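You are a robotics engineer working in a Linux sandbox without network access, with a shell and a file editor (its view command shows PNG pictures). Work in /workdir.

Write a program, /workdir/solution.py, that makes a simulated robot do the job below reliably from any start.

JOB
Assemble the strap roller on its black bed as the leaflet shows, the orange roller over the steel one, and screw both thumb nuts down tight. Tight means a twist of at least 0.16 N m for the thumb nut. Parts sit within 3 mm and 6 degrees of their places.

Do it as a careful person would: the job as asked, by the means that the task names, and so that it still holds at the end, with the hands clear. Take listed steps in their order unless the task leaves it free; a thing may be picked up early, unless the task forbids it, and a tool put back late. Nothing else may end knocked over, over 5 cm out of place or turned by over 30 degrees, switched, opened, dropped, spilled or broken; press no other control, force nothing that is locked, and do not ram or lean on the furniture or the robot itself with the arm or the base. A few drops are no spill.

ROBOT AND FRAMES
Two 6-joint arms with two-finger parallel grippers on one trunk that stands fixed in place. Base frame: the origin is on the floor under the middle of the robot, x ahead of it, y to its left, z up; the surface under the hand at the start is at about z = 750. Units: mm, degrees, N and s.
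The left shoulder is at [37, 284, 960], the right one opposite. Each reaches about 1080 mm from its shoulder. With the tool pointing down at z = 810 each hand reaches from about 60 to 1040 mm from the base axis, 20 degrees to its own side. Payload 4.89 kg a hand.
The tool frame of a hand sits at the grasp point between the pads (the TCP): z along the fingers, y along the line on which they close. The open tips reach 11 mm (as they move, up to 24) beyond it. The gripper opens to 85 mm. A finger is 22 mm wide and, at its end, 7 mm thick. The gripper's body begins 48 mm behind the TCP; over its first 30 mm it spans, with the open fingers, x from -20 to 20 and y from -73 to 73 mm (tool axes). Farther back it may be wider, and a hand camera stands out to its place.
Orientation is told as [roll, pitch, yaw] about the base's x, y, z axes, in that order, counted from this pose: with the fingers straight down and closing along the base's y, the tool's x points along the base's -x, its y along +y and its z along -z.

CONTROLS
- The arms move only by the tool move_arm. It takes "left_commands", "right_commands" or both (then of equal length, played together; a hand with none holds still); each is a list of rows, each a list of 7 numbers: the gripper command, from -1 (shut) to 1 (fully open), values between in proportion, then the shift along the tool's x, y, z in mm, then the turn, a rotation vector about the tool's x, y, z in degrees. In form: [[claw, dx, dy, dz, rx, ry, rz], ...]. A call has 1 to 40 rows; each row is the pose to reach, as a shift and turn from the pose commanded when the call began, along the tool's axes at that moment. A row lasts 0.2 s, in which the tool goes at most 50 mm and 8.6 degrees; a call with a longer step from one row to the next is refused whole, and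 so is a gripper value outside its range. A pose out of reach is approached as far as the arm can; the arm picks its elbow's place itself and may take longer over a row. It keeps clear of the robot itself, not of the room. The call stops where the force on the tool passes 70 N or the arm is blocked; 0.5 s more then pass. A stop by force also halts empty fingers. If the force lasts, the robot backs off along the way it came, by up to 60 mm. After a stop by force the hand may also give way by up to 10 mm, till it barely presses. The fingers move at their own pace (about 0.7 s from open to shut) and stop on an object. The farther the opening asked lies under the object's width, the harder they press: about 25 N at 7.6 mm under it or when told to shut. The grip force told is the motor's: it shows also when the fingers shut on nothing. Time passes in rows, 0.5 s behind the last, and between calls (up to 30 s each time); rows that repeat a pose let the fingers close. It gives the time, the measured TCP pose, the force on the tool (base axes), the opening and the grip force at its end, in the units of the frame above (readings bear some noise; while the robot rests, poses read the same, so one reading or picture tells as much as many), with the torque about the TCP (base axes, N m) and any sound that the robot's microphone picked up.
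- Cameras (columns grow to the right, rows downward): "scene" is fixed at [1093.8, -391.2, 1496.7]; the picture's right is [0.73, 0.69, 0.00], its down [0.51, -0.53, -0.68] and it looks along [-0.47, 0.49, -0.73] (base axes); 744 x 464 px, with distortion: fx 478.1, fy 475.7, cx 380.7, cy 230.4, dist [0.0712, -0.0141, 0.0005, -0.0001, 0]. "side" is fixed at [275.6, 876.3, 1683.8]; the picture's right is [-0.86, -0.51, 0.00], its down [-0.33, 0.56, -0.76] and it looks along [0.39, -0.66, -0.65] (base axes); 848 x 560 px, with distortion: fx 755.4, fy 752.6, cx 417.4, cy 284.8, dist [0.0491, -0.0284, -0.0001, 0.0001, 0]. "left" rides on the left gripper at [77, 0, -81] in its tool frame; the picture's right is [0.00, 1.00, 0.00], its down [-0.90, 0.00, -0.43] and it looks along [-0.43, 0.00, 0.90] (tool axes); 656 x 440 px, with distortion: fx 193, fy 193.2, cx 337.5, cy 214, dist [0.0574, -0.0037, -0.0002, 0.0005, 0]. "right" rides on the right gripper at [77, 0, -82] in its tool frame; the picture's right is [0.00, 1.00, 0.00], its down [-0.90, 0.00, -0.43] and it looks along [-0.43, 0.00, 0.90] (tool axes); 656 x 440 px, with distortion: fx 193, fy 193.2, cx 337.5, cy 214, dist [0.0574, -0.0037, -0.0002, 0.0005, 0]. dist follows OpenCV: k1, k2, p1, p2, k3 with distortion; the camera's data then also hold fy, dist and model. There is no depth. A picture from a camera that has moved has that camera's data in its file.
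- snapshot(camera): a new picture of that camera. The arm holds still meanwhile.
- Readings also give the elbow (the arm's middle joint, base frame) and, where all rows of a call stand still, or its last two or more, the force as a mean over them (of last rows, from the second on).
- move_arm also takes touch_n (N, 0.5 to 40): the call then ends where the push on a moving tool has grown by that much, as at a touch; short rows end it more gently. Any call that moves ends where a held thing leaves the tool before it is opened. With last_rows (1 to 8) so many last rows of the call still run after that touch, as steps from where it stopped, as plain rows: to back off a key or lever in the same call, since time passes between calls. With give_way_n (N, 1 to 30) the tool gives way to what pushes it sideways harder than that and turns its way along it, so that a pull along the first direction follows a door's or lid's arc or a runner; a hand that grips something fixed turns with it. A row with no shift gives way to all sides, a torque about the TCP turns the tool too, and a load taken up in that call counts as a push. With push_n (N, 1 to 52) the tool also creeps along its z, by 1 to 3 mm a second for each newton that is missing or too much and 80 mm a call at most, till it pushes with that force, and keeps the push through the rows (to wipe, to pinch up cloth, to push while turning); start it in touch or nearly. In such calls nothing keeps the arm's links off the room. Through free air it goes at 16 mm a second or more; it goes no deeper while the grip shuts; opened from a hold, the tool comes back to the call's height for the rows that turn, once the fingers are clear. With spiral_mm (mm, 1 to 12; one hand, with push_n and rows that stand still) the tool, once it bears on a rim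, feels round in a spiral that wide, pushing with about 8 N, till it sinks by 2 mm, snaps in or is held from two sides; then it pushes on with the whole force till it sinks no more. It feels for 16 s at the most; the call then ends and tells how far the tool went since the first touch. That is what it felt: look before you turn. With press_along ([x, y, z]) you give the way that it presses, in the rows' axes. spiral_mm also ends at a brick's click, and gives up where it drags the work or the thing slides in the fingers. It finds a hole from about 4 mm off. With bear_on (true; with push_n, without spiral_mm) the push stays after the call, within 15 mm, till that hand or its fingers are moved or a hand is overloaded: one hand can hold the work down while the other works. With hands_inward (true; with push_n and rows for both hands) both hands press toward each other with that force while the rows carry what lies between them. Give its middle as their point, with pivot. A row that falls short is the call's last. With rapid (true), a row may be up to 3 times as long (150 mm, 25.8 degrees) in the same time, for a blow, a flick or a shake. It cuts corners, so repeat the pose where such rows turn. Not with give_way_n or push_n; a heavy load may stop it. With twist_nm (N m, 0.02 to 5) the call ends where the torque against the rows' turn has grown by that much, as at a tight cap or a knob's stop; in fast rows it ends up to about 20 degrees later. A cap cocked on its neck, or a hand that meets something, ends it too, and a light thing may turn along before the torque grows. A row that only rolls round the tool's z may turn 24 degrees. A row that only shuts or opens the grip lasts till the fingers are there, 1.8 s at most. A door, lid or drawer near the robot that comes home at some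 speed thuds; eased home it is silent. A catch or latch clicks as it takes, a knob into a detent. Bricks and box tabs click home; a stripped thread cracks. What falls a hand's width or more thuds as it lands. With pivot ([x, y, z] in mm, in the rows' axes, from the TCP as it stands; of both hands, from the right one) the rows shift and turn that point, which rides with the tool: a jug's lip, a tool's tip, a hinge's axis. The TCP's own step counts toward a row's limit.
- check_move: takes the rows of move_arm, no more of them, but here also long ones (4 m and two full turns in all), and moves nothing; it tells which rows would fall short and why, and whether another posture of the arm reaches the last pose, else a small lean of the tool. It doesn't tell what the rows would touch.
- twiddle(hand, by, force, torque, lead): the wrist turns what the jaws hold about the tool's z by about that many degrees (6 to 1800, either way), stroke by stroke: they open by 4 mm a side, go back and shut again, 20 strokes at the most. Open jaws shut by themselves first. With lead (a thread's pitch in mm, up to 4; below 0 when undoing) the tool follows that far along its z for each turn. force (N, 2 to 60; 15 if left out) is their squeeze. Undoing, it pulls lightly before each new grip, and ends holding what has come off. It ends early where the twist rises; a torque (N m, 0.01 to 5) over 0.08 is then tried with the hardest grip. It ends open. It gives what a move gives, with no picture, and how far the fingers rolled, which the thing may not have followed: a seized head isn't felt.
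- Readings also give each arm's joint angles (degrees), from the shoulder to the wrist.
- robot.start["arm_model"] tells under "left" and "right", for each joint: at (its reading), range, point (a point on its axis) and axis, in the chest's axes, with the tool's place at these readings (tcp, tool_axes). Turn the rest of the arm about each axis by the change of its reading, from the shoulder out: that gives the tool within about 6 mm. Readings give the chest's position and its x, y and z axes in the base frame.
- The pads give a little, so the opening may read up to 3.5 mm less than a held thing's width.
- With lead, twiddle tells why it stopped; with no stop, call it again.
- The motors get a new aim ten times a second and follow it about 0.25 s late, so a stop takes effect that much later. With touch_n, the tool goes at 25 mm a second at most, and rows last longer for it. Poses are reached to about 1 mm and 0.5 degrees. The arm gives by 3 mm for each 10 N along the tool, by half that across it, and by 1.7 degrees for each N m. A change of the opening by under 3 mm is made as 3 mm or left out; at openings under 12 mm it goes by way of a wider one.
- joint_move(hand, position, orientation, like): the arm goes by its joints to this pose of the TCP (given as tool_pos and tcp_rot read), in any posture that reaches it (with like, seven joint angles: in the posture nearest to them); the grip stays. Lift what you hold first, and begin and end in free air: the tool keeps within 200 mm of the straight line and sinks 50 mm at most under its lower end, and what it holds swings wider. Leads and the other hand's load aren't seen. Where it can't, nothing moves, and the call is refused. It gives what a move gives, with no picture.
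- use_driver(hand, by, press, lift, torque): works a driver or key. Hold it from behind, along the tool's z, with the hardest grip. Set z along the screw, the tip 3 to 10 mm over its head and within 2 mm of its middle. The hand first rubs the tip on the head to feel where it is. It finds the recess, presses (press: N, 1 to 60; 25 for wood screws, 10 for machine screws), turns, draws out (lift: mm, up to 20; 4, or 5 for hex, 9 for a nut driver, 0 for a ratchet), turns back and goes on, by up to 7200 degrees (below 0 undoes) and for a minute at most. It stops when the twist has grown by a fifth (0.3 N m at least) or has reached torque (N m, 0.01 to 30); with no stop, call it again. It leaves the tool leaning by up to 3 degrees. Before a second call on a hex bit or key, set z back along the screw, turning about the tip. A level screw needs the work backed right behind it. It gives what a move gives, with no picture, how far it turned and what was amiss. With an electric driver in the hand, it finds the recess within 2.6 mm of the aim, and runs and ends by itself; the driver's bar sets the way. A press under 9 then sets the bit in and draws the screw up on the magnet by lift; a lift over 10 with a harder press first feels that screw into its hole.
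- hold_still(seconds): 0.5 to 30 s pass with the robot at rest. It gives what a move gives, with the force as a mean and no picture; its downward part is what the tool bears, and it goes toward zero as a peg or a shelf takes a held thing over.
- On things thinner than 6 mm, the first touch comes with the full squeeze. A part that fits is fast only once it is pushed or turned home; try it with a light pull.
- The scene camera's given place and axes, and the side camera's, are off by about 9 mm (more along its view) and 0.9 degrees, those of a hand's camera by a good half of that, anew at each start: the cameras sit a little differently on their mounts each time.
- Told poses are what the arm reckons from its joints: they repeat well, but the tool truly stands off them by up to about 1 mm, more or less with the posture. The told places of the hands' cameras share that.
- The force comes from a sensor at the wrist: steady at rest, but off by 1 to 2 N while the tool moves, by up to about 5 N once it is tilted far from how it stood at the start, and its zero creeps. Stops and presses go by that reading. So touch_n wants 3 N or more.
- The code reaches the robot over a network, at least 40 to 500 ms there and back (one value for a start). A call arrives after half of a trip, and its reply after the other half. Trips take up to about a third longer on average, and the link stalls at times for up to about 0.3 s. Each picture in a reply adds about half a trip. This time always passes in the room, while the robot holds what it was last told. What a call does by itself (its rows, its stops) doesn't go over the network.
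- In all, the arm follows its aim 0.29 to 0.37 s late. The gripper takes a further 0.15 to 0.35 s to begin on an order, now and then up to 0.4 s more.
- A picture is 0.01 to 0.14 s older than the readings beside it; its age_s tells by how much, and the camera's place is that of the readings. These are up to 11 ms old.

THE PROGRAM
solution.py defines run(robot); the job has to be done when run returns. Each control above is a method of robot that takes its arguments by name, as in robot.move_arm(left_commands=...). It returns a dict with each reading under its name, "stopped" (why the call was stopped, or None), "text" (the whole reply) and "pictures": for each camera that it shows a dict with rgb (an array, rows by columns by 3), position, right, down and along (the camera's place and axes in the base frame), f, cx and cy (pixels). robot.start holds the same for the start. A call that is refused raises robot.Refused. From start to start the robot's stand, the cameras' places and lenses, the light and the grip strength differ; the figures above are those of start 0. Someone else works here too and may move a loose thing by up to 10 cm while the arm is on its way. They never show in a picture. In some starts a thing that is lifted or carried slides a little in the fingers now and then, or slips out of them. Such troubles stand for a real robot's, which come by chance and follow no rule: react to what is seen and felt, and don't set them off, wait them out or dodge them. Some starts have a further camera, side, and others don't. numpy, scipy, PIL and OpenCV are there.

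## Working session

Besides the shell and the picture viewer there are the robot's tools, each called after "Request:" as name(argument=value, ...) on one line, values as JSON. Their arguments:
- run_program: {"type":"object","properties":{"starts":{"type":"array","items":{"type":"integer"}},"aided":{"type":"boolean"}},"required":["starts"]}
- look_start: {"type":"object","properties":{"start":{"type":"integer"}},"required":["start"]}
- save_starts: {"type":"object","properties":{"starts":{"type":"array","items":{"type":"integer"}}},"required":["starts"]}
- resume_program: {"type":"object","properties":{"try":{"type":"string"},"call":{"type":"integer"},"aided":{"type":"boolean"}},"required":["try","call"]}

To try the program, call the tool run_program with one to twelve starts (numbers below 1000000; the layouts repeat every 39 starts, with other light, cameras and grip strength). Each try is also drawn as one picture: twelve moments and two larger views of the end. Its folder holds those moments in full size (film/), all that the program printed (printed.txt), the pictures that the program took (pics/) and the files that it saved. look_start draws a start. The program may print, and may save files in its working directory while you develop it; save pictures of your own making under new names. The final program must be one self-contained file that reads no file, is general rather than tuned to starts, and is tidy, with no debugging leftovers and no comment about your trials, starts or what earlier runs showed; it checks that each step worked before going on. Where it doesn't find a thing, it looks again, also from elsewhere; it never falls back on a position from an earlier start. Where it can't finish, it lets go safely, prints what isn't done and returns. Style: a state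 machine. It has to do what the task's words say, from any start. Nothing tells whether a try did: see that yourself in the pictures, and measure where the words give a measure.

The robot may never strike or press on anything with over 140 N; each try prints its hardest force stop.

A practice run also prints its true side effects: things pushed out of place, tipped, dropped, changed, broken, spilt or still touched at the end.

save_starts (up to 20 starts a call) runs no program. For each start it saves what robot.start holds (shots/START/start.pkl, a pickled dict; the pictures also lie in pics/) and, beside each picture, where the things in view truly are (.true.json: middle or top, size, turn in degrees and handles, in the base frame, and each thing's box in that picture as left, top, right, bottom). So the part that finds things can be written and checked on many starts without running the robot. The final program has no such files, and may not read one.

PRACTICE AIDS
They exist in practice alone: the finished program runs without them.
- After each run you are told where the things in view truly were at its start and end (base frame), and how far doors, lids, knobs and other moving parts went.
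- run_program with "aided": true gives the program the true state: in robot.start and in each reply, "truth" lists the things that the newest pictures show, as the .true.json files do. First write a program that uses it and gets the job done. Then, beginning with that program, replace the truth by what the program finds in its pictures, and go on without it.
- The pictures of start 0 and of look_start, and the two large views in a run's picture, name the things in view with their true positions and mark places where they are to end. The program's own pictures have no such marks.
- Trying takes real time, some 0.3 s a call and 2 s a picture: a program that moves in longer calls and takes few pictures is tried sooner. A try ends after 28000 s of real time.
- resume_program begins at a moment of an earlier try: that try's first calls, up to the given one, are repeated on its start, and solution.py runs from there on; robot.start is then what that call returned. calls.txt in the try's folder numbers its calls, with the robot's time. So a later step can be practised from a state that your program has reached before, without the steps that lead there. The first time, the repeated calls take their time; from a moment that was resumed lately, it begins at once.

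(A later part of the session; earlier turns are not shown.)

```bash
cd /workdir && cat src/p4*.py src/p5*.py
```

```text
# ---------------------------------------------------------------- moving

REACH_MARGIN = 4.0
WRIST_LIMIT = 166.0
LEAN_LIMIT = 65.0


class Trouble(Exception):
    """A step did not go as planned."""


def shifted(place, shift):
    place = place.copy()
    place[..., :3, 3] += shift
    return place


def raised(place, height):
    return shifted(place, np.multiply.outer(height, Z))


def backed(tool, distance):
    return tool @ pose(-distance * Z)


def lean_of(place, up=1):
    """The angle between a pose's z and the vertical."""
    return np.degrees(np.arccos(np.clip(up * place[..., 2, 2], -1, 1)))


class Hand:
    """One arm: its geometry, its camera's mount and its commands."""

    def __init__(self, robot, name):
        self.robot, self.name = robot, name
        self.side = 1 if name == "left" else -1
        model, chest = robot.start["arm_model"][name], np.array(robot.start["chest position"])
        self.shoulder = chest + model["point"][0]
        self.read(robot.start)
        self.aim, self.asked = self.tool, FULL_OPENING
        self.told_mount = inverse(self.tool) @ camera_pose(robot.start["pictures"][name])
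        self.mount_error = np.zeros(6)
        self.held = None

    @property
    def mount(self):
        return self.told_mount @ nudged(np.eye(4), self.mount_error)

    def read(self, reply):
        turn = Rotation.from_euler("xyz", reply[self.name + "_tcp_rot"], degrees=True).as_matrix()
        self.tool = pose(reply[self.name + "_tool_pos"], turn @ DOWN)
        self.opening = reply[self.name + "_opening"]
        self.force = np.array(reply[self.name + "_wrist_force"])
        self.torque = np.array(reply[self.name + "_ft_torque"])
        self.reply = reply

    def wrist(self, tool):
        """Where the hand's and the forearm's ends of the wrist are, and the arm's sideways axis."""
        near = tool[..., :3, 3] - HAND_LENGTH * tool[..., :3, 2]
        x, y, _ = np.moveaxis(near - self.shoulder, -1, 0)
        heading = np.arctan2(y, x) + self.side * np.arcsin(np.minimum(1.0, SIDE_OFFSET / np.hypot(x, y)))
        sideways = np.stack([-np.sin(heading), np.cos(heading), 0 * heading], -1)
        return near, near - WRIST_OFFSET * unit(np.cross(tool[..., :3, 2], sideways)), sideways

    def reach(self, tool):
        """How much farther the arm could stretch at this pose, and how far its last joint is turned."""
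        near, far, sideways = self.wrist(tool)
        span = far - self.shoulder
        stretch = np.sqrt((span ** 2).sum(-1) - (span * sideways).sum(-1) ** 2)
        x, y = (((far - near) * tool[..., :3, k]).sum(-1) for k in (0, 1))
        return UPPER_ARM + FOREARM - stretch, np.degrees(np.arctan2(y, x))

    def reaches(self, tool, margin=REACH_MARGIN):
        spare, roll = self.reach(tool)
        return (spare >= margin) & (np.abs(roll) <= WRIST_LIMIT) & (lean_of(tool, -1) < LEAN_LIMIT)

    def inward(self, tool):
        return unit((self.shoulder - self.wrist(tool)[1]) * [1, 1, 0])

    def within_reach(self, tool):
        """The pose, drawn toward the shoulder as far as the arm's length demands."""
        for _ in range(3):
            tool = shifted(tool, self.inward(tool) * max(0.0, REACH_MARGIN - self.reach(tool)[0]))
        return tool

    def body(self, tool, opening):
        """The gripper, and where it leans far also the wrist."""
        gripper = hand_body(round(opening)).at(tool)
        if lean_of(tool, -1) < 20:
            return gripper
        near, far, sideways = self.wrist(tool)
        ahead = unit(near - far)
        return Boxes.join([gripper, Boxes([beam(near, far, sideways, 45, 45), beam(
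            far - 55 * self.side * sideways, far + 180 * self.side * sideways, ahead, 50, 50)])])

    def between(self, start, goal):
        """A function that gives the poses along a straight move; the wrist turns the way that its limits allow."""
        swings, spins = [], []
        for tool in (start, goal):
            axis = np.cross(-Z, tool[:3, 2])
            swings.append(unit(axis) * lean_of(tool, -1))
            upright = about(swings[-1], -1) @ tool[:3, :3] @ DOWN
            spins.append(np.degrees(np.arctan2(upright[1, 0], upright[0, 0])))
        rolled = self.reach(goal)[1] - self.reach(start)[1]
        spins[1] += 360 * np.round((rolled - spins[1] + spins[0]) / 360)

        def at(share):
            swing, spin, place = ((1 - share) * a + share * b for a, b in (swings, spins, (start[:3, 3], goal[:3, 3])))
            return pose(place, about(swing, 1) @ about(Z, spin) @ DOWN)

        return at, np.linalg.norm(goal[:3, 3] - start[:3, 3]), np.hypot(np.linalg.norm(swings[1] - swings[0]), spins[1] - spins[0])

    def rows(self, tools):
        """The poses as commands, with turns that run on past a half turn."""
        rows, before = [], np.zeros(3)
        for tool in tools:
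            step = inverse(self.aim) @ tool
            turn = np.degrees(rotvec(step[:3, :3]))
            before = turn - 360 * unit(turn) * (np.linalg.norm(turn - before) > 180)
            rows.append(np.r_[2 * self.asked / FULL_OPENING - 1, step[:3, 3], before].tolist())
        return rows

    def play(self, tools, opening=None, **options):
        """Runs the poses as rows, and returns why the move was stopped, if it was."""
        self.asked = self.asked if opening is None else min(max(opening, 0.0), FULL_OPENING)
        for first in range(0, len(tools), 40):
            chunk = tools[first:first + 40]
            self.read(self.robot.move_arm(**{self.name + "_commands": self.rows(chunk)}, **options))
            stopped = self.reply["stopped"]
            self.aim = self.tool if "push_n" in options else self.aim_after([self.aim, *chunk], stopped)
            self.check_grip()
            if stopped:
                return stopped
        return None

    def aim_after(self, way, stopped):
        """The pose that stands commanded after a move along the way."""
        if stopped and "on the row's line" in stopped:
            line = [nudged(a, share * difference(b, a)) for a, b in zip(way, way[1:]) for share in np.linspace(0, 1, 20)]
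            return min(line, key=lambda tool: np.linalg.norm(difference(tool, self.tool) * [1, 1, 1, 60, 60, 60]))
        lag = difference(self.tool, way[-1])
        astray = np.linalg.norm(lag[:3]) > 1.2 + 0.35 * np.linalg.norm(self.force) or np.linalg.norm(lag[3:]) > 0.02
        return self.tool if stopped or astray else way[-1]

    def check_grip(self):
        left = "left the tool" in (self.reply["stopped"] or "")
        if self.held and (left or self.opening < min(width for _, width, *_ in self.held.kind.jaws) - 4):
            self.held.go_missing()
            raise Trouble("the part has left the fingers")

    def follow(self, way, step=None, opening=None, **options):
        """Moves through the poses in straight lines, by a step in each row, and slower at the ends and corners."""
        way, step = [self.aim, *way], step or (22.0 if self.held else 42.0)
        legs = [self.between(start, goal) for start, goal in zip(way, way[1:])]
        marks = np.cumsum([0] + [max(length / step, angle / 6.8, 1e-3) for _, length, angle in legs])
        headings = unit(np.diff([tool[:3, 3] for tool in way], axis=0))
        corners = marks[np.r_[True, (headings[1:] * headings[:-1]).sum(1) < 0.6, True]]
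        tools, done = [], 0.0
        while done < marks[-1]:
            done = min(marks[-1], done + min(1.0, max(0.35, 6 / step) + 0.5 * np.abs(corners - done).min()))
            leg = np.searchsorted(marks, done) - 1
            tools.append(legs[leg][0]((done - marks[leg]) / (marks[leg + 1] - marks[leg])))
        return self.play(tools, opening, **options)

    def settle(self, goal):
        """Goes to a pose nearby, and makes up for what a load or friction holds the arm back."""
        self.follow([goal], 8.0)
        error = difference(goal, self.tool)
        if np.linalg.norm(error[:3]) > 0.7:
            self.play([nudged(self.aim, error)] * 2)

    def roll(self, angle, step, advance=0.0, **options):
        """Turns the hand about its own axis, and advances along it."""
        shares = np.linspace(0, 1, 1 + int(np.ceil(abs(angle) / step + 1e-6)))[1:]
        return self.play([self.aim @ pose(share * advance * Z, about(Z, share * angle)) for share in shares], **options)

    def set_fingers(self, opening):
        self.play([self.aim] * 2, opening)

    def rest(self):
        self.read(self.robot.hold_still(seconds=0.5))
        self.check_grip()

    def look(self):
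        self.rest()
        return View(self, self.robot.snapshot(camera=self.name)["pictures"][self.name])


# ---------------------------------------------------------------- planning

APPROACH = 55.0      # the fingers come and go along this much of the tool's axis
LIFT = 25.0          # a part leaves its rest, and comes to it, along this much of the vertical
SLACK = 5.0          # the fingers open at least this much wider than a part
LEAST_GAP = 0.3
RELAY_COST = 6.0


@dataclass(eq=False)
class Transfer:
    """One pick and place. The grip is the tool's pose in the part's frame; the target is its seat or a rest."""
    hand: Hand
    grip: np.ndarray
    width: float
    source: np.ndarray
    target: np.ndarray
    to_seat: bool
    cost: float


def corners_of(body):
    return (body.middle[:, None] + (SIGNS * body.half[:, None]) @ body.axes.transpose(0, 2, 1)).reshape(-1, 3)


@lru_cache(maxsize=None)
def grips_for(kind):
    """The ways to hold a part: (tool's pose in the part's frame, width, cost)."""
    grips = []
    for rank, (axis, width, points, passes) in enumerate(kind.jaws):
        angles = [angle for angle in (*np.arange(-180, 180, 7.5), -3, 3) if abs(angle) <= kind.swing]
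        for (i, point), (j, past), angle, sign in product(enumerate(points), enumerate(passes), angles, (1, -1)):
            z = about(axis, angle) @ (X if axis[2] else -Z)
            tool = pose(point + z * (past - tip_length(width)), np.column_stack([np.cross(sign * axis, z), sign * axis, z]))
            if hand_body(width + 4).at(tool).gap(kind.shape.body, 2.0) > 1:
                grips.append((tool, width, 1.2 * rank + 0.8 * min(i, 1) + 0.8 * j))
    return grips


def way_out(hand, tool):
    return [hand.within_reach(backed(tool, distance)) for distance in (APPROACH / 2, APPROACH)]


def clearance(hand, tool, width, lift, obstacles, slack=SLACK):
    """The least room around the hand as it comes and goes, with and without the part. Room below counts for more."""
    gap = hand.body(raised(tool, 1.5), width + slack).gap(obstacles, 10.0)
    if gap < LEAST_GAP:
        return gap
    stations = [*((raised(tool, height), width) for height in np.linspace(0, lift, 3)),
                *((place, width + slack) for place in way_out(hand, tool))]
    return min(gap, *(hand.body(raised(place, 1.5), opening).gap(obstacles, 10.0) for place, opening in stations))


def tightness_cost(gap):
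    return np.where(gap < LEAST_GAP, np.inf, 3.0 * ramp(gap, 9, 1) ** 2 + 4.0 * ramp(gap, 2, 0))


def posture_costs(hand, places, lifts, tools):
    """What each grip at each place costs the arm in lean, turn and stretch."""
    costs = np.full((len(places), len(tools)), np.inf)
    rows, columns = np.nonzero(-places[:, 2, :3] @ tools[:, :3, 2].T > np.cos(np.radians(LEAN_LIMIT)))
    poses = places[rows] @ tools[columns]
    spare, roll = hand.reach(poses)
    spare = np.minimum(spare, hand.reach(raised(poses, lifts[rows]))[0])
    cost = (lean_of(poses, -1) / 22) ** 2 + (roll / 120) ** 2 + 1.5 * ramp(spare, 30, 0) ** 2
    costs[rows, columns] = np.where((spare < REACH_MARGIN) | (np.abs(roll) > WRIST_LIMIT - 8), np.inf, cost)
    return costs


def resting_places(kind, board, obstacles, near):
    """Poses on a few free spots of the board, near the given points, where a part can be set down and taken anew."""
    spots = apply(board, grid(np.add(BOARD_X, (25, -25)), np.add(BOARD_Y, (25, -25)), 12))
    above = Boxes.of(*(values[corners_of(obstacles)[:, 2].reshape(-1, 8).max(1) > board[2, 3] + 2]
                       for values in (obstacles.middle, obstacles.axes, obstacles.half)))
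    room = np.array([Boxes([(spot + 30 * Z, LEVEL, (0, 0, 30))]).gap(above, 50.0) for spot in spots])
    merit = room - 0.06 * sum(np.linalg.norm(spots - point, axis=1) for point in near) - 0.1 * spots[:, 0]
    places, taken = [], []
    for spot in spots[np.argsort(-merit)]:
        if len(taken) < 6 and all(np.linalg.norm(spot - other) > 40 for other in taken):
            taken.append(spot)
            for (turn, height, _), heading in product(kind.rests, range(0, 360, 30)):
                place = pose(spot + height * Z, about(Z, heading) @ board[:3, :3] @ turn)
                body = kind.shape.body.at(place)
                x, y, z = apply(inverse(board), corners_of(body)).T
                inside = BOARD_X[0] < x.min() and x.max() < BOARD_X[1] and BOARD_Y[0] < y.min() and y.max() < BOARD_Y[1]
                if inside and z.min() < 1 and body.gap(above, 10.0) > 8:
                    places.append(place)
    return places


def cheapest_chain(costs, first, sources, rests, seats):
    """The cheapest (place, grip) pairs that lead from a source over up to two rests to a seat, and their cost."""
    reached = first if first is not None else costs[sources].min(0)
    history, best = [], (np.inf, 0, 0)
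    for relays in range(3 if len(rests) else 1):
        total = reached + costs[seats].min(0)
        best = min(best, (total.min(), relays, total.argmin()))
        if relays == 2 or not len(rests) or best[0] < reached.min() + RELAY_COST:
            break
        put = reached + costs[rests]
        taken = put.min(1)[:, None] + costs[rests] + RELAY_COST
        history.append((put.argmin(1), taken.argmin(0)))
        reached = taken.min(0)
    cost, relays, grip = best
    chain = [(seats[costs[seats, grip].argmin()], grip)]
    for put_with, taken_from in reversed(history[:relays]):
        rest = taken_from[grip]
        chain += [(rests[rest], grip), (rests[rest], put_with[rest])]
        grip = put_with[rest]
    if first is None:
        chain.append((sources[costs[sources, grip].argmin()], grip))
    return cost, chain[::-1]


def plan_transfer(part, step, seat, hands, board, obstacles, lift=LIFT):
    """The first transfer of the best way to get the part to its seat, from where it lies or is held. None if none."""
    kind, place = part.kind, part.place()
    alike = [pose(turn=turn) for turn in kind.alike]
    groups = [[place @ turn for turn in alike], resting_places(kind, board, obstacles, (place[:3, 3], seat[:3, 3])),
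              [seat @ turn for turn in alike]]
    places = np.array([p for group in groups for p in group])
    sources, rests, seats = np.split(np.arange(len(places)), np.cumsum([len(group) for group in groups])[:2])
    lifts = np.repeat([lift, LIFT, step.entry + 8], [len(group) for group in groups])
    grips = [(hand, *grip) for hand in hands for grip in grips_for(kind)]
    if part.holder:
        grips.append((part.holder, inverse(part.pose), round(part.holder.opening), 0.0))
    tools = np.array([tool for _, tool, _, _ in grips])
    costs = np.zeros((len(places), len(grips))) + [cost / 2 for *_, cost in grips]
    for hand in hands:
        columns = [k for k, grip in enumerate(grips) if grip[0] is hand]
        costs[:, columns] += posture_costs(hand, places, lifts, tools[columns])
    if kind is NUT:
        leans = lean_of(seat @ tools, -1)
        costs[seats] += np.where(leans < 5, leans, np.inf)
    outlines = np.array([apply(tool, corners_of(hand_body(width))) for _, tool, width, _ in grips], np.float32)
    guessed = np.zeros_like(costs)
    for row in rests:
        up = places[row, 2, :3]
        guessed[row] = tightness_cost((outlines @ up.astype(np.float32)).min(1) - (kind.shape.points @ up).min() + 1.5)
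    first = np.r_[np.full(len(grips) - 1, np.inf), 0.0] if part.holder else None
    total, checked = costs + guessed, set()
    for _ in range(12000):
        cost, chain = cheapest_chain(total, first, sources, rests, seats)
        if cost == np.inf:
            return None
        if checked.issuperset(chain):
            hand, tool, width, _ = grips[chain[0][1]]
            source, target = (place, chain[0][0]) if part.holder else (places[chain[0][0]], chain[1][0])
            return Transfer(hand, tool, width, source, places[target], target in seats, cost)
        for row, column in set(chain) - checked:
            hand, tool, width, _ = grips[column]
            gap = clearance(hand, places[row] @ tool, width, lifts[row], obstacles)
            total[row, column] = costs[row, column] + tightness_cost(gap)
            checked.add((row, column))
    return None


def hump(values):
    """The least profile above the values that rises once and falls once, a little wider than they are."""
    wide = np.maximum.reduce([values, np.r_[values[1:], values[-1]], np.r_[values[0], values[:-1]]])
    return np.minimum(np.maximum.accumulate(wide), np.maximum.accumulate(wide[::-1])[::-1])


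def plan_route(hand, goal, opening, obstacles):
    """Poses that lead to the goal over the obstacles and within reach; a part in the fingers stays low."""
    start, part = hand.aim, hand.held
    at, length, angle = hand.between(start, goal)
    line = np.array([at(share) for share in np.linspace(0, 1, 2 + int(max(length / 15, angle / 8)))])
    inward = hand.inward(line)
    lowest = min(start[2, 3], goal[2, 3])
    heights = np.full(len(line), lowest) if part else line[:, 2, 3].copy()
    draws, room = np.zeros(len(line)), 12.0 if part else 18.0

    @lru_cache(maxsize=None)
    def fault(k, height, draw):
        tool = shifted(line[k], (height - line[k, 2, 3]) * Z + draw * inward[k])
        if hand.reach(tool)[0] < REACH_MARGIN - 0.5:
            return 0.0, 6.0
        body = Boxes.join([hand.body(tool, opening)] + ([part.kind.shape.body.at(part.place(tool))] if part else []))
        return 8.0 * (body.gap(obstacles, room) < room), 0.0

    for _ in range(80):
        way = list(zip(range(len(line)), hump(heights), hump(draws)))
        faults = np.array([fault(*station) for station in way])
        if not faults.any():
            return [shifted(line[k], (height - line[k, 2, 3]) * Z + draw * inward[k]) for k, height, draw in way] + [goal]
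        heights = np.where(faults[:, 0], hump(heights) + faults[:, 0], heights)
        draws = np.where(faults[:, 1], hump(draws) + faults[:, 1], draws)
    raise Trouble("no free way leads there")


def vantage(hand, point, distance, heading, tilt, obstacles):
    """A free pose, as near to the wish as the arm allows, from which the hand's camera sees the point; or None."""
    axis = np.cross(unit((point - hand.shoulder) * [1, 1, 0]), Z)
    for lean, farther in sorted(product(range(0, 50, 4), range(0, 160, 20)), key=lambda wish: wish[0] * 4 + wish[1]):
        turn = about(axis, lean) @ about(Z, heading) @ about(Y, -tilt) @ DOWN
        tool = pose(point - turn @ apply(hand.mount, (distance + farther) * unit([0, -0.12, 1])), turn)
        if hand.reaches(tool, 10.0) and hand.body(tool, FULL_OPENING).gap(obstacles) > 22:
            return tool
    return None
```

```bash
cd /workdir && cat src/p6*.py src/p7*.py
```

```text
# ---------------------------------------------------------------- the workplace

SURE = 0.5           # evidence from which a pose is believed
BED_SPREAD = np.array([8, 8, 1.0, 0.001, 0.001, 0.05])
SLIDING = np.array([3, 3, 0.4, 0.0015, 0.0015, 0.03])
IN_ITS_SEAT = np.array([0.4, 0.4, 0.2, 0.004, 0.004, 0.02])
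AS_PICKED = np.array([1.5, 0.7, 0.6, 0.008, 0.02, 0.015])
SLIPPED = np.array([3, 0.7, 3, 0.015, 0.08, 0.015])


def within(points, xs, ys):
    return (points[:, 0] > xs[0]) & (points[:, 0] < xs[1]) & (points[:, 1] > ys[0]) & (points[:, 1] < ys[1])


def heading_of(place):
    return np.degrees(np.arctan2(place[1, 0], place[0, 0]))


class Room:
    """What is known of the workplace, and the ways to find out more."""

    def __init__(self, robot):
        self.hands = [Hand(robot, "left"), Hand(robot, "right")]
        self.bed, self.board = Thing(BED), Thing(BOARD)
        self.parts = [Thing(step.kind) for step in STEPS]
        self.things = [self.bed, self.board, *self.parts]
        self.level = TABLE_Z + BOARD_THICK

    def obstacles(self, but=None):
        return bodies(thing for thing in self.things if thing is not but)

    def unexplored(self):
        """The obstacles, and a layer over the whole workplace in which a missing part may stand."""
        layer = Boxes([block((-400, 400), (-700, 500), (-BOARD_THICK, 75))])
        return Boxes.join([self.obstacles()] + ([] if self.board.pose is None else [layer.at(self.board.pose)]))

    def go(self, hand, goal, opening=None, obstacles=None):
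        obstacles = self.obstacles() if obstacles is None else obstacles
        if hand.follow(plan_route(hand, goal, max(hand.opening, opening or 0), obstacles), opening=opening):
            raise Trouble(f"the {hand.name} hand was stopped on its way")

    def park(self, hand):
        place = pose([430, 380 * hand.side, 1100], DOWN)
        if np.linalg.norm(hand.tool[:3, 3] - place[:3, 3]) > 30:
            self.go(hand, place, obstacles=self.unexplored())

    def travel(self, hand, goal, opening=None, obstacles=None):
        self.park(self.hands[hand is self.hands[0]])
        self.go(hand, goal, opening, obstacles)

    def hand_for(self, point):
        return max(self.hands, key=lambda hand: (hand.held is not None, hand.reach(pose(point, DOWN))[0]))

    def view_of(self, hand, point, distance, heading=0.0, tilt=0.0):
        goal = vantage(hand, point, distance, heading, tilt, self.unexplored())
        if goal is None:
            raise Trouble("there is no place to look from")
        self.travel(hand, goal, None if hand.held else FULL_OPENING, self.unexplored())
        return hand.look()

    def levelled(self, place):
        return pose([*place[:2, 3], self.level], about(Z, heading_of(place)))

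    def bed_in(self, view, spots, headings):
        places = candidates(BED, [view], [], spots, [(about(Z, heading), 0.0) for heading in headings], 5)
        return best_pose(self.bed, places, [view], self.things, ON_A_SURFACE * [1, 1, 10, 1, 1, 1])

    def find_bed(self):
        """Looks from above at one stretch of the table after the other, until the bed shows clearly."""
        for (x, y), spread in zip(((600, 80), (600, -120), (620, 260), (520, 0)), (30, 30, 30, 180)):
            hand = self.hand_for([x, y, self.level])
            self.travel(hand, pose([x, y, self.level + 270], about(Y, -15) @ DOWN))
            spots = grid((x + 20, x + 420), (y - 300, y + 300), 4) + self.level * Z
            score, place = self.bed_in(hand.look(), spots, np.arange(-spread, spread, 3))
            if score > SURE:
                self.bed.pose = self.levelled(place)
                return
        raise Trouble("the bed is not in sight")

    def calibrate(self):
        """Looks at the bed from all sides, and finds its pose and the cameras' mounts that agree with all views."""
        views, self.board.pose = [], self.bed.pose
        for hand in self.hands:
            matched = 0
            for heading, tilt in ((0, 25), (90, 0), (0, -8), (-90, 0), (45, 15), (-45, 15), (110, 10), (-110, 10)):
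                view = self.view_of(hand, apply(self.bed.pose, [0, 0, 45]), 240, heading, tilt)
                spots = apply(self.bed.pose, grid((-24, 24), (-24, 24), 2))
                score, place = self.bed_in(view, spots, heading_of(self.bed.pose) + np.arange(-3, 4))
                if score > SURE:
                    view.fix = difference(self.bed.pose @ inverse(place) @ view.tool, view.told)
                    views.append(view)
                    matched += 1
                    fit(views, self.things, {self.bed: BED_SPREAD}, FINE[:3], calibrate=True)
                if matched == 4:
                    break
            else:
                raise Trouble(f"the {hand.name} camera does not show the bed well enough")
        self.board.pose = self.bed.pose
        fit(views, self.things, {self.bed: BED_SPREAD, self.board: BED_SPREAD}, calibrate=True)
        return views

    def spots(self, xs, ys):
        """Places in a range of the board's frame, each on the surface that lies there: bed, board or table."""
        local = grid(xs, ys, 2.5)
        local[:, 2] = np.where(within(local, BOARD_X, BOARD_Y), 0, -BOARD_THICK)
        spots = apply(self.board.pose, local)
        spots[within(apply(inverse(self.bed.pose), spots), BED_X, BED_Y), 2] += BED_TOP
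        return spots

    def locate(self, part, views, spots, rests):
        """Searches the pictures for a part that is missing, and tells whether it is found."""
        known = [t for t in self.things if t.pose is not None and t.holder is None and t is not self.board]
        places = candidates(part.kind, views, known, spots, resting_turns(part.kind, rests, self.board.pose), 6)
        places = [place for place in places if part.kind.shape.body.at(place).gap(bodies(known), 1.0) > -4]
        score, place = best_pose(part, places, views, self.things, ON_A_SURFACE)
        if score > SURE:
            part.pose = place
        return score > SURE

    def find_parts(self, views):
        """Looks along the board, finds the parts on it, and refines the calibration with them."""
        scans = []
        for y in np.linspace(BOARD_Y[1] - 60, BOARD_Y[0] + 60, 5):
            point = apply(self.board.pose, [0, y, 10])
            scans.append(self.view_of(self.hand_for(point), point, 230))
        spots = self.spots(BOARD_X, BOARD_Y)
        for part in sorted(self.parts, key=lambda part: part.kind.colour == "grey"):
            self.locate(part, scans, spots, part.kind.rests[:1])
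        free = {part: ON_A_SURFACE for part in self.parts if part.pose is not None}
        fit(views + scans, self.things, {self.bed: BED_SPREAD / 3, self.board: BED_SPREAD / 3, **free}, calibrate=True)
        self.level = self.board.pose[2, 3]

    def track_bed(self, view):
        """Follows the bed, which is loose, in a new picture, and tells whether it shows there."""
        score, place = best_pose(self.bed, [self.levelled(self.bed.pose)], [view], self.things, SLIDING)
        if score < SURE:
            spots = apply(self.levelled(self.bed.pose), grid((-20, 20), (-20, 20), 2))
            score, place = self.bed_in(view, spots, heading_of(self.bed.pose) + np.arange(-8, 9, 2))
        if score > SURE:
            self.bed.pose = place
        return score > SURE

    def confirm(self, part, view, spread=ON_A_SURFACE):
        """Refines a part's pose in a new picture; where it is no longer there, it counts as missing."""
        score, place = best_pose(part, [part.pose], [view], self.things, spread)
        if score > SURE:
            part.pose = place
        else:
            part.go_missing()
        return score > SURE

    def search(self, part):
        """Looks for a missing part, first around where it was, then along the board and the table."""
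        x, y, _ = np.zeros(3) if part.last_seen is None else apply(inverse(self.board.pose), part.last_seen[:3, 3])
        others = sorted(product((0, -150), range(250, -551, -160)), key=lambda c: np.hypot(c[0] - x, c[1] - y) - c[0])
        for x, y in [(np.clip(x, -200, 40), y), *others]:
            point = apply(self.board.pose, [x, y, 10])
            hand = self.hand_for(point)
            views = [self.view_of(hand, point, 250, heading) for heading in (-35, 35)]
            if self.locate(part, views, self.spots((x - 130, x + 130), (y - 130, y + 130)), part.kind.rests):
                return
        raise Trouble("a part is nowhere to be seen")

    def measure_held(self, view):
        """Finds how the part sits in the fingers, also where it has slid."""
        part, tool = view.hand.held, view.tool
        expected, slides = part.place(tool), np.arange(-15, 15.1, 1.0)
        spots = expected[:3, 3] + np.array([x * tool[:3, 0] + z * tool[:3, 2] for x in slides for z in slides])
        turns = [(about(tool[:3, 1], angle) @ expected[:3, :3], 0.0) for angle in range(-30, 31, 3)]
        places = [inverse(tool) @ place for place in candidates(part.kind, [view], [], spots, turns, 3)]
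        score, place = best_pose(part, [part.pose], [view], self.things, AS_PICKED)
        other_score, other = best_pose(part, [part.pose, *places], [view], self.things, SLIPPED)
        if other_score > score + 0.03:
            score, place = other_score, other
        if score < SURE:
            raise Trouble("the part cannot be made out in the fingers")
        part.pose = place


# ---------------------------------------------------------------- the job

TOUCH = 5.0          # N
SPIRALS = 2          # searches by feel before the part is lifted and measured anew
PATIENCE = 3         # troubles borne in one step


class Job:
    """The state machine. Each state is a method that returns the next."""

    def __init__(self, robot):
        self.robot, self.room = robot, Room(robot)
        self.step = self.part = self.transfer = None
        self.troubles, self.spirals = Counter(), 0

    def run(self):
        state = self.survey
        while state:
            try:
                state = state()
            except (Trouble, self.robot.Refused) as trouble:
                self.troubles[self.step] += 1
                print(f"{self.step.name if self.step else 'survey'}: {trouble}")
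                state = self.recover if self.troubles[self.step] <= PATIENCE else None

    @property
    def hand(self):
        return self.transfer.hand

    def mounted(self, step):
        return next((part for part in self.room.parts if part.step is step), None)

    def cheeks(self):
        return [self.mounted(STEPS[side < 0]) for side in self.step.slots]

    @property
    def seat(self):
        """The step's seat, shifted by the play of the cheeks whose slots lead to it."""
        mouth = [0, -11, 37]
        shifts = [apply(cheek.pose, mouth) - apply(cheek.step.seat, mouth) for cheek in self.cheeks()] or [np.zeros(3)]
        return self.room.bed.pose @ shifted(self.step.seat, np.mean(shifts, 0) * [1, 1, 0])

    @property
    def entry(self):
        """How far above its target the part first meets something."""
        return self.step.entry if self.transfer.to_seat else 0.0

    @property
    def height(self):
        return self.part.place()[2, 3] - self.transfer.target[2, 3]

    def above_target(self, height):
        return raised(self.transfer.target @ self.transfer.grip, height)

    def lift_for(self, part):
        """How far a part has to rise to come free: a part in or near its seat must leave its guides."""
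        offset = part.place()[:3, 3] - self.seat[:3, 3]
        return max(LIFT, self.step.entry + 8 - offset[2]) if np.linalg.norm(offset[:2]) < 15 else LIFT

    def plan(self, part):
        room = self.room
        return plan_transfer(part, self.step, self.seat, room.hands, room.board.pose, room.obstacles(part), self.lift_for(part))

    def slack_at(self, tool):
        """The widest opening beyond the part's width that leaves the hand as much room as it can have."""
        gaps = {slack: min(6.0, clearance(self.hand, tool, self.transfer.width, 0, self.room.obstacles(self.part), slack))
                for slack in (SLACK, 10.0, 16.0)}
        return max(slack for slack, gap in gaps.items() if gap >= gaps[SLACK] - 0.5)

    def survey(self):
        self.room.find_bed()
        self.room.find_parts(self.room.calibrate())
        return self.choose

    def choose(self):
        parts = self.room.parts
        self.step = next((step for step in STEPS if not self.mounted(step)), None)
        if self.step is None:
            return self.finish
        loose = [part for part in parts if part.kind is self.step.kind and part.step is None]
        for self.part in loose:
            if self.part.pose is None:
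                return self.search
        for self.part in sorted(loose, key=lambda part: np.linalg.norm(part.pose[:3, 3] - self.seat[:3, 3])):
            self.transfer = self.plan(self.part)
            if self.transfer:
                return self.approach
        raise Trouble("no grip is free")

    def search(self):
        self.room.search(self.part)
        return self.choose

    def approach(self):
        """Goes to the start of the way in, and makes sure from there that the part lies where it is thought to."""
        room, hand, part, transfer = self.room, self.hand, self.part, self.transfer
        tool = transfer.source @ transfer.grip
        room.travel(hand, way_out(hand, tool)[-1], transfer.width + self.slack_at(tool))
        if not room.confirm(part, hand.look()) or mismatch(part.kind, part.pose, transfer.source) > 5:
            return self.choose
        part.pose = transfer.source = nearest_alike(part.kind, part.pose, transfer.source[:3, :3])
        hand.follow(way_out(hand, transfer.source @ transfer.grip)[-1:], 8.0)
        return self.make_room

    def make_room(self):
        """Where the leaflet overhangs the way in, the back of a finger eases it aside by a few millimetres."""
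        hand, tool, opening = self.hand, self.transfer.source @ self.transfer.grip, self.hand.asked
        edge = LEAFLET_EDGE.at(self.room.board.pose)
        back = next(back for back in range(99) if hand.body(backed(tool, back), opening).gap(edge) > 1.5)
        if back > 2:
            beside = backed(tool, back)
            self.reach_in(beside)
            hand.set_fingers(opening + 12)
            hand.follow([beside @ pose(6.5 * Y * np.sign(tool[:3, 1] @ self.room.board.pose[:3, 0])), beside], 2.0)
            hand.set_fingers(opening)
        return self.grasp

    def reach_in(self, tool):
        """Moves the open fingers along their way in, as far as the given pose."""
        hand = self.hand
        way = [place for place in way_out(hand, tool) if apply(inverse(hand.tool), place[:3, 3])[2] > 10]
        hand.follow([*way, tool], 4.0, touch_n=TOUCH)
        if np.linalg.norm(hand.tool[:3, 3] - tool[:3, 3]) > 3:
            raise Trouble("the fingers met something on their way in")

    def grasp(self):
        hand, part, transfer = self.hand, self.part, self.transfer
        self.reach_in(transfer.source @ transfer.grip)
        hand.set_fingers(0.0)
        if not -3.5 < hand.opening - transfer.width < 2:
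            raise Trouble("the fingers did not close on the part")
        lift = self.lift_for(part)
        part.hand_over(hand)
        part.pose[1, 3] = inverse(transfer.grip)[1, 3]
        hand.follow([raised(hand.aim, lift)], 8.0)
        return self.carry

    def carry(self):
        """Brings the part beside its target, so that the camera sees both."""
        hand, obstacles = self.hand, self.room.obstacles()
        above = self.above_target(self.entry + 16)
        for aside in (40, 20, 0):
            tool = hand.within_reach(shifted(above, -aside * unit(above[:3, 0] * [1, 1, 0])))
            body = Boxes.join([hand.body(tool, hand.opening), self.part.kind.shape.body.at(self.part.place(tool))])
            if body.gap(obstacles) > 6:
                break
        self.room.travel(hand, tool)
        return self.align

    def align(self):
        """Measures the part and its target in one picture, and holds the part right above the target."""
        room, hand, part, transfer = self.room, self.hand, self.part, self.transfer
        view = hand.look()
        room.measure_held(view)
        if mismatch(part.kind, inverse(transfer.grip), part.pose) > 4:
            return self.replan
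        if transfer.to_seat:
            if not room.track_bed(view):
                raise Trouble("the bed is not where it was")
            fit([view], room.things, {room.bed: SLIDING / 3, **{cheek: IN_ITS_SEAT for cheek in self.cheeks()}})
            transfer.target = nearest_alike(part.kind, self.seat, transfer.target[:3, :3])
        transfer.grip, self.spirals = inverse(part.pose), 0
        hand.follow([hand.within_reach(self.above_target(self.entry + 14)), self.above_target(self.entry + 4)], 10.0)
        hand.settle(self.above_target(self.entry + 4))
        return self.lower

    def replan(self):
        transfer = self.plan(self.part)
        if transfer is None:
            raise Trouble("the part cannot be set down as it sits in the fingers")
        self.transfer = transfer
        return self.carry

    def lower(self):
        """Lowers the part by touch, slowly where it enters its guides and where it lands."""
        hand, threaded = self.hand, self.part.kind is NUT and self.transfer.to_seat
        start, bottom = self.height, self.entry if threaded else 0.0
        for height, step in ((self.entry - self.step.lead_in - 3, 1.5), (15.0, 5.0), (-3.0, 1.5)):
            drop = self.height - max(height, bottom - 5)
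            if drop > 1 and hand.follow([raised(hand.aim, -drop)], step, touch_n=TOUCH):
                break
        if self.height > bottom + 2:
            return self.lower if self.height < start - 2 else self.feel
        return self.screw if threaded else self.release

    def feel(self):
        """Feels for the opening when the part bears on a rim, and sets the part straight again."""
        hand = self.hand
        if self.spirals == SPIRALS:
            raise Trouble("the part does not go in")
        self.spirals += 1
        hand.play([hand.aim] * 2, push_n=9.0, spiral_mm=1.0 + self.spirals, press_along=(-hand.tool[2, :3]).tolist())
        straight = self.above_target(self.height + 1.0)
        straight[:2, 3] += (self.part.place() - self.transfer.target)[:2, 3] / 2
        hand.follow([straight], 8.0)
        return self.lower

    def screw(self):
        return None

    def release(self):
        hand = self.hand
        opening = self.transfer.width + min(10.0, self.slack_at(hand.tool))
        self.part.hand_over()
        hand.set_fingers(opening)
        hand.follow(way_out(hand, hand.aim), 12.0)
        return self.check

    def check(self):
        """Looks at the part that was let go; it counts as mounted only where it is seen in its seat."""
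        room, part, view = self.room, self.part, self.hand.look()
        if not self.transfer.to_seat:
            room.confirm(part, view)
        elif room.track_bed(view) and room.confirm(part, view, ANY_WAY / 6) and mismatch(part.kind, part.pose, self.seat) < 3:
            part.pose = nearest_alike(part.kind, self.seat, part.pose[:3, :3]) if part.kind is not NUT else part.pose
            part.hand_over(base=room.bed)
            part.step = self.step
            fit([view], room.things, {part: IN_ITS_SEAT})
        else:
            raise Trouble("the part is not in its seat")
        return self.choose

    def recover(self):
        """Takes the hand out of its tight spot, and goes on from what is known."""
        if self.transfer is None:
            return self.survey if self.step is None else self.choose
        hand = self.hand
        if hand.held:
            hand.follow([hand.within_reach(raised(hand.aim, self.lift_for(hand.held)))], 8.0)
            return self.carry
        hand.set_fingers(max(hand.opening, self.transfer.width) + 4)
        hand.follow(way_out(hand, hand.aim), 12.0)
        self.transfer = None
        return self.choose

    def finish(self):
        for hand in self.room.hands:
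            self.room.park(hand)


def run(robot):
    Job(robot).run()
```

```bash
cd /workdir && cat dev/trace.py dev/show.sh dev/lib.py dev/x1.py dev/t11.py; ls runs runs/015_start18
```

```text
# ---- development tracing
import pickle, time, traceback
np.set_printoptions(precision=2, suppress=True, linewidth=200)
NAMES={CHEEK:'cheek',STEEL:'steel',RUBBER:'rubber',PAD:'pad',BRIDGE:'bridge',NUT:'nut',GUIDE:'guide',BED:'bed',BOARD:'board'}
def p6(m): return np.r_[m[:3,3],np.degrees(rotvec(m[:3,:3]))]
def t6(t): return np.r_[t[:3],np.degrees(t[3:])]
class Spy:
    def __init__(s,robot): s.r=robot; s.start=robot.start; s.Refused=robot.Refused; s.n=0; s.pics=0; s.clock=0; s.seen=set(); s.shots=[]
    def __getattr__(s,name):
        f=getattr(s.r,name)
        def g(**kw):
            s.n+=1; r=f(**kw); s.clock=r.get('clock',s.clock)
            if name=='snapshot':
                s.pics+=1; h=kw['camera']; print(f"    #{s.n} pic {s.pics} {h}",s.last[h+'_tool_pos'],s.last[h+'_wrist_force'])
                s.shots.append({k:v for k,v in s.last.items() if k not in('pictures','text')}); pickle.dump(s.shots,open('shots.pkl','wb'))
                for t in r.get('truth') or []:
                    c=tuple(t['centre'])
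                    if c not in s.seen and s.pics>15 and 'yaw' in t: print('      TRUTH',t['name'],c,t.get('yaw'),t.get('tilt'))
                    s.seen.add(c)
                return r
            s.last=r
            if name=='hold_still': return r
            h=kw.get('hand') or ('left' if 'left_commands' in kw else 'right')
            o={k:(np.round(v,2).tolist() if not isinstance(v,(str,bool)) else v) for k,v in kw.items() if not k.endswith('commands') and k!='hand'}
            print(f"    #{s.n} t={r['clock']} {name[:4]} {h[0]} n={len(kw.get(h+'_commands',[]))} {o or ''} p={r[h+'_tool_pos']} r={r[h+'_tcp_rot']} F={r[h+'_wrist_force']} T={r[h+'_ft_torque']} o={r[h+'_opening']}", (r['stopped'] or '').split('; the commanded')[0].replace('the force on the tool changed by as much as was asked','TOUCH'))
            extra=[l for l in r['text'].split('\n') if not l.startswith(('left_','right_','clock','chest'))]
            if name!='move_arm' or 'spiral_mm' in kw or 'sound' in r['text'] or 'heard' in r['text']: print('      TEXT',' | '.join(extra)[:700])
            return r
        return g
def wrap(cls,name,after):
    f=getattr(cls,name)
    def g(self,*a,**k):
        t=time.process_time(); r=f(self,*a,**k); after(self,a,r,time.process_time()-t); return r
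    g.__name__=name; setattr(cls,name,g)
_best=best_pose
def best_pose(thing,places,views,scene,spread):
    r=_best(thing,places,views,scene,spread)
    if r[1] is not None: print(f"      best {NAMES[thing.kind]} of {len(places)} ev={r[0]:.2f}",p6(r[1]),'' if thing.pose is None else f"d={t6(difference(r[1],thing.pose))}")
    else: print(f"      best {NAMES[thing.kind]} of {len(places)} none")
    return r
_plan=plan_transfer
def plan_transfer(part,step,*a,**k):
    t=time.process_time(); r=_plan(part,step,*a,**k)
    if r: print(f"  PLAN {step.name} {r.hand.name} w{r.width} cost {r.cost:.1f} lean {lean_of(r.source@r.grip,-1):.0f} {lean_of(r.target@r.grip,-1):.0f} seat={r.to_seat} target",p6(r.target),f"{time.process_time()-t:.1f}s")
    else: print('  PLAN none',step.name)
    return r
def _cal(s,a,r,t):
    print(f'  CAL {t:.1f}s bed',p6(s.bed.pose),'board',p6(s.board.pose),[t6(h.mount_error) for h in s.hands])
    for p in s.parts:
        if p.pose is not None: print('     ',NAMES[p.kind],p6(p.pose))
wrap(Room,'calibrate',_cal); wrap(Room,'find_parts',_cal)
wrap(Hand,'settle',lambda s,a,r,t:print('      settled err',t6(difference(s.tool,a[0]))))
STATES=[n for n in 'survey choose search approach make_room grasp carry align lower feel screw release check finish tighten recover give_up start_thread run_down inspect replan'.split() if hasattr(Job,n)]
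def freeze(job):
    rm=job.room; ix=lambda l,x: None if x is None else l.index(x); tr=job.transfer
    return dict(n=job.robot.n,hands=[{k:v for k,v in vars(h).items() if k not in('robot','held','reply')} for h in rm.hands],
        things=[dict(vars(t),kind=None,holder=ix(rm.hands,t.holder),base=ix(rm.things,t.base),step=ix(STEPS,t.step)) for t in rm.things],step=ix(STEPS,job.step),part=ix(rm.things,job.part),
        level=rm.level,extra={k:v for k,v in vars(job).items() if isinstance(v,(bool,int,float,str))},transfer=tr and dict(vars(tr),hand=ix(rm.hands,tr.hand)))
import copy
FROZEN=[]
def state(name):
    f=getattr(Job,name)
    def g(self,*a):
        print(f"== {name} [{self.step.name if self.step else ''}] #{self.robot.n} t={self.robot.clock}")
        FROZEN.append((name,copy.deepcopy(freeze(self)))); pickle.dump(FROZEN,open('states.pkl','wb'))
        try: r=f(self,*a)
        except Trouble as e: print('  TROUBLE',repr(e)); raise
        if name in('lower','feel','screw') and self.part.holder: print('      height',round(self.height,2),'off',t6(difference(self.part.place(),self.transfer.target)))
        if name=='check' and self.part.pose is not None and self.transfer.to_seat: print('      CHECK',self.step.name,'off',t6(difference(nearest_alike(self.part.kind,self.part.place(),self.seat[:3,:3]),self.seat)),'seated',self.part.step is not None)
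        return r
    g.__name__=name; setattr(Job,name,g)
for _n in STATES: state(_n)
def thaw(robot,fz):
    job=Job.__new__(Job); real=robot.start
    robot.start=pickle.load(open('/workdir/shots/0/start.pkl','rb')); Job.__init__(job,robot); robot.start=real; rm=job.room; robot.n=fz['n']
    for h,d in zip(rm.hands,fz['hands']): vars(h).update(d)
    for t,d in zip(rm.things,fz['things']):
        vars(t).update(d,kind=t.kind,holder=None if d['holder'] is None else rm.hands[d['holder']],base=None if d['base'] is None else rm.bed,step=None if d['step'] is None else STEPS[d['step']])
        if t.holder: t.holder.held=t
    job.step=None if fz['step'] is None else STEPS[fz['step']]; job.part=None if fz['part'] is None else rm.things[fz['part']]
    rm.level=fz['level']; vars(job).update(fz['extra'])
    if fz['transfer']: job.transfer=Transfer(**dict(fz['transfer'],hand=rm.hands[fz['transfer']['hand']]))
    return job
def run(robot):
    import sys; sys.stdout=open('log.txt','w',buffering=1)
    try: Job(Spy(robot)).run()
    except Exception: print(traceback.format_exc()[-1500:])
def resumed(robot,run_no,n,name=None):
    import glob,sys; sys.stdout=open('log.txt','w',buffering=1)
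    F=pickle.load(open(glob.glob(f'/workdir/runs/{run_no:03d}_*')[0]+'/states.pkl','rb'))
    nm,fz=[(nm,z) for nm,z in F if z['n']==n and name in(None,nm)][-1]
    spy=Spy(robot); spy.pics=16; job=thaw(spy,fz); spy.pics=16
    for h in job.room.hands: h.read(robot.start)
    return job,nm
def go_on(job,nm):
    job.survey=lambda: getattr(job,nm)
    try: job.run()
    except Exception: print(traceback.format_exc()[-1500:])
#!/bin/bash
# show.sh RUN [from [to]] : compact log
f=$(ls -d /workdir/runs/$(printf %03d $1)_*)/log.txt
sed -n "${2:-1},${3:-99999}p" $f | grep -v "TRUTH \(orange p\|cream\|roller bed\)" | sed -E "s/ T=\[[^]]*\]//; s/\{'touch_n': ([0-9.]+)\}/tn\1/; s/stopped in row ([0-9]+) \((left|right) hand\):/row\1/; s/ +/ /g; s/, /,/g; s/(left|right) joints allow a turn about the tool's z of/spin/" | cut -c1-${W:-210}
import glob,pickle,json,time,sys
for f in sorted(glob.glob('/workdir/src/p[0-9]*.py')): exec(compile(open(f).read(),f,'exec'))
from PIL import Image
class FakeRobot:
    def __init__(s,start): s.start=start
def overlay(view,scene,crop=None,scale=3):
    im=cv2.resize(np.clip(view.image,0,255).astype(np.uint8),None,fx=scale,fy=scale,interpolation=cv2.INTER_CUBIC)
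    for t in scene:
        if t.pose is None or t.holder not in (None,view.hand): continue
        idx,_=view.showing(t,scene)
        if len(idx)==0: continue
        for u in view.project(apply(t.place(view.tool),t.kind.shape.points[idx]))[0]:
            cv2.circle(im,(int(((u[0]+.5)*scale-.5)*16),int(((u[1]+.5)*scale-.5)*16)),14,(255,0,255),-1,cv2.LINE_AA,4)
    if crop: im=im[crop[1]*scale:crop[3]*scale,crop[0]*scale:crop[2]*scale]
    return np.ascontiguousarray(im[::-1,::-1])
def save(ims,name,cols=2):
    ims=list(ims)
    while len(ims)%cols: ims.append(ims[0]*0)
    Image.fromarray(np.vstack([np.hstack(ims[i:i+cols]) for i in range(0,len(ims),cols)])).save('/workdir/v/'+name+'.png')
LAYOUT=[(CHEEK,45,150,37,0),(CHEEK,45,-132,37,-90),(STEEL,57,-235,19,0),(RUBBER,-3,-235,19,0),(PAD,-37,150,14,0),(PAD,-37,-127,14,0),(BRIDGE,-55,-245,14,0),(NUT,57,-330,8.5,15),(NUT,57,-390,8.5,15),(GUIDE,-30,-380,23.5,90)]
BEDS=[(760,155),(860,105),(760,55),(810,155),(810,105),(860,5),(810,55),(760,105)]
def bed_of(s):
    for f in glob.glob(f'/workdir/shots/{s%39}/pics/*.true.json'):
        for t in json.load(open(f))['things']:
            if t['name']=='rubber roller': return (t['centre'][0]+3,t['centre'][1]+235)
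def true_scene(b):
    B=pose([b[0],b[1],774]); return [Thing(BED,B),Thing(BOARD,B)]+[Thing(k,B@pose([x,y,z],about(Z,a))) for k,x,y,z,a in LAYOUT]
NAMES={CHEEK:'cheek',STEEL:'steel',RUBBER:'rubber',PAD:'pad',BRIDGE:'bridge',NUT:'nut',GUIDE:'guide',BED:'bed',BOARD:'board'}
def load_run(run,start=None):
    """job states and pictures of a dev run"""
    d=glob.glob(f'/workdir/runs/{run:03d}_*')[0]
    return d,pickle.load(open(d+'/states.pkl','rb'))
def pic_of(d,n):
    f=sorted(glob.glob(f'{d}/pics/{n:03d}_*.png'))[0]; p=json.load(open(f[:-4]+'.json')); p['rgb']=np.array(Image.open(f).convert('RGB')); return f.split('_')[-1][:-4],p
exec(open('/workdir/dev/trace.py').read())
class Quiet:
    def __init__(s): s.start=None; s.n=0; s.Refused=Exception
def pics_of(d):
    n=len(pickle.load(open(d+'/shots.pkl','rb')))
    return [f for f in sorted(glob.glob(d+'/pics/*.png')) if not f.split('/')[-1].startswith('000_')][-n:]
def pic(d,k):
    f=pics_of(d)[k-1]; p=json.load(open(f[:-4]+'.json')); p['rgb']=np.array(Image.open(f).convert('RGB')); return f.split('_')[-1][:-4],p
def job_at(run,n,name=None):
    d,F=load_run(run); fz=[z for nm,z in F if z['n']<=n and name in(None,nm)][-1]
    return d,thaw(Quiet(),copy.deepcopy(fz))
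def view_at(job,d,k):
    nm,p=pic(d,k); h=job.room.hands[nm=='right']
    h.read(pickle.load(open(d+'/shots.pkl','rb'))[k-1])
    return View(h,p)
def run(robot):
  try:
    job,nm=resumed(robot,15,267,'screw'); h=job.hand; R=job.robot
    def rep(): print('      height',round(job.height,2),'off',t6(difference(job.part.place(),job.transfer.target)))
    def truth():
        h.rest(); r=R.snapshot(camera=h.name); print(h.torque,h.force)
        print([(t['centre'],t['yaw'],t['tilt']) for t in r['truth'] if t['name'] in('thumb nut','roller bed','bridge bar')])
    h.follow([raised(h.aim,-10)],1.0,touch_n=4); rep(); h.held=None
    done=0
    while done<2100:
        a=min(30*((h.reach(h.aim)[1]+166)//30),2100-done)
        st=h.roll(a,23.5,a/360*1.25,twist_nm=0.12); done+=a
        h.set_fingers(38)
        if st: break
        if done<2100:
            h.roll(-30*((166-h.reach(h.aim)[1])//30),23.5); h.set_fingers(0)
        if done<700: truth()
    h.roll(h.reach(h.aim)[1],23.5); truth()
    r=R.twiddle(hand=h.name,by=720,lead=1.25,torque=0.25); h.read(r); h.aim=h.tool; h.asked=h.opening; print(r['text']); truth()
    h.set_fingers(0); h.rest(); print(h.torque)
    for tw in (0.1,0.1,0.1):
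        h.roll(10,0.5,twist_nm=tw); h.rest(); print('after',h.torque,h.reach(h.tool)[1])
    truth(); h.set_fingers(38); truth()
  except Exception: print(traceback.format_exc())
exec(open('/workdir/dev/lib.py').read())
def crop(v,th,scene,R=28,S=9,raw=None):
    c=v.project(th.place(v.tool)[:3,3][None])[0][0].astype(int)
    box=(c[0]-R,c[1]-R,c[0]+R,c[1]+R)
    return overlay(v,scene,box,S),overlay(v,[],box,S)
ims=[]
for n,k,st in ((142,8,'align'),(162,11,'align')):
    d,job=job_at(15,n,st); v=view_at(job,d,k); ims+=crop(v,job.part,[job.part])
d,job=job_at(15,164,'replan'); v=view_at(job,d,11); ims+=crop(v,job.part,[job.part])[:1]
d,job=job_at(15,165,'align'); v=view_at(job,d,12); ims+=crop(v,job.part,[job.part])[1:]
d,job=job_at(15,179,'choose'); v=view_at(job,d,14); ims+=crop(v,job.part,job.room.things)
save(ims,'a',4)
runs:
003_start0
004_start18
005_start18
006_start2
007_start18
008_start18
009_start18
010_start18
011_start18
012_start18
013_start18
014_start18
015_start18
016_start18
017_start18

runs/015_start18:
calls.txt
film
film.png
log.txt
pics
printed.txt
shots.pkl
solution.py
states.pkl
```

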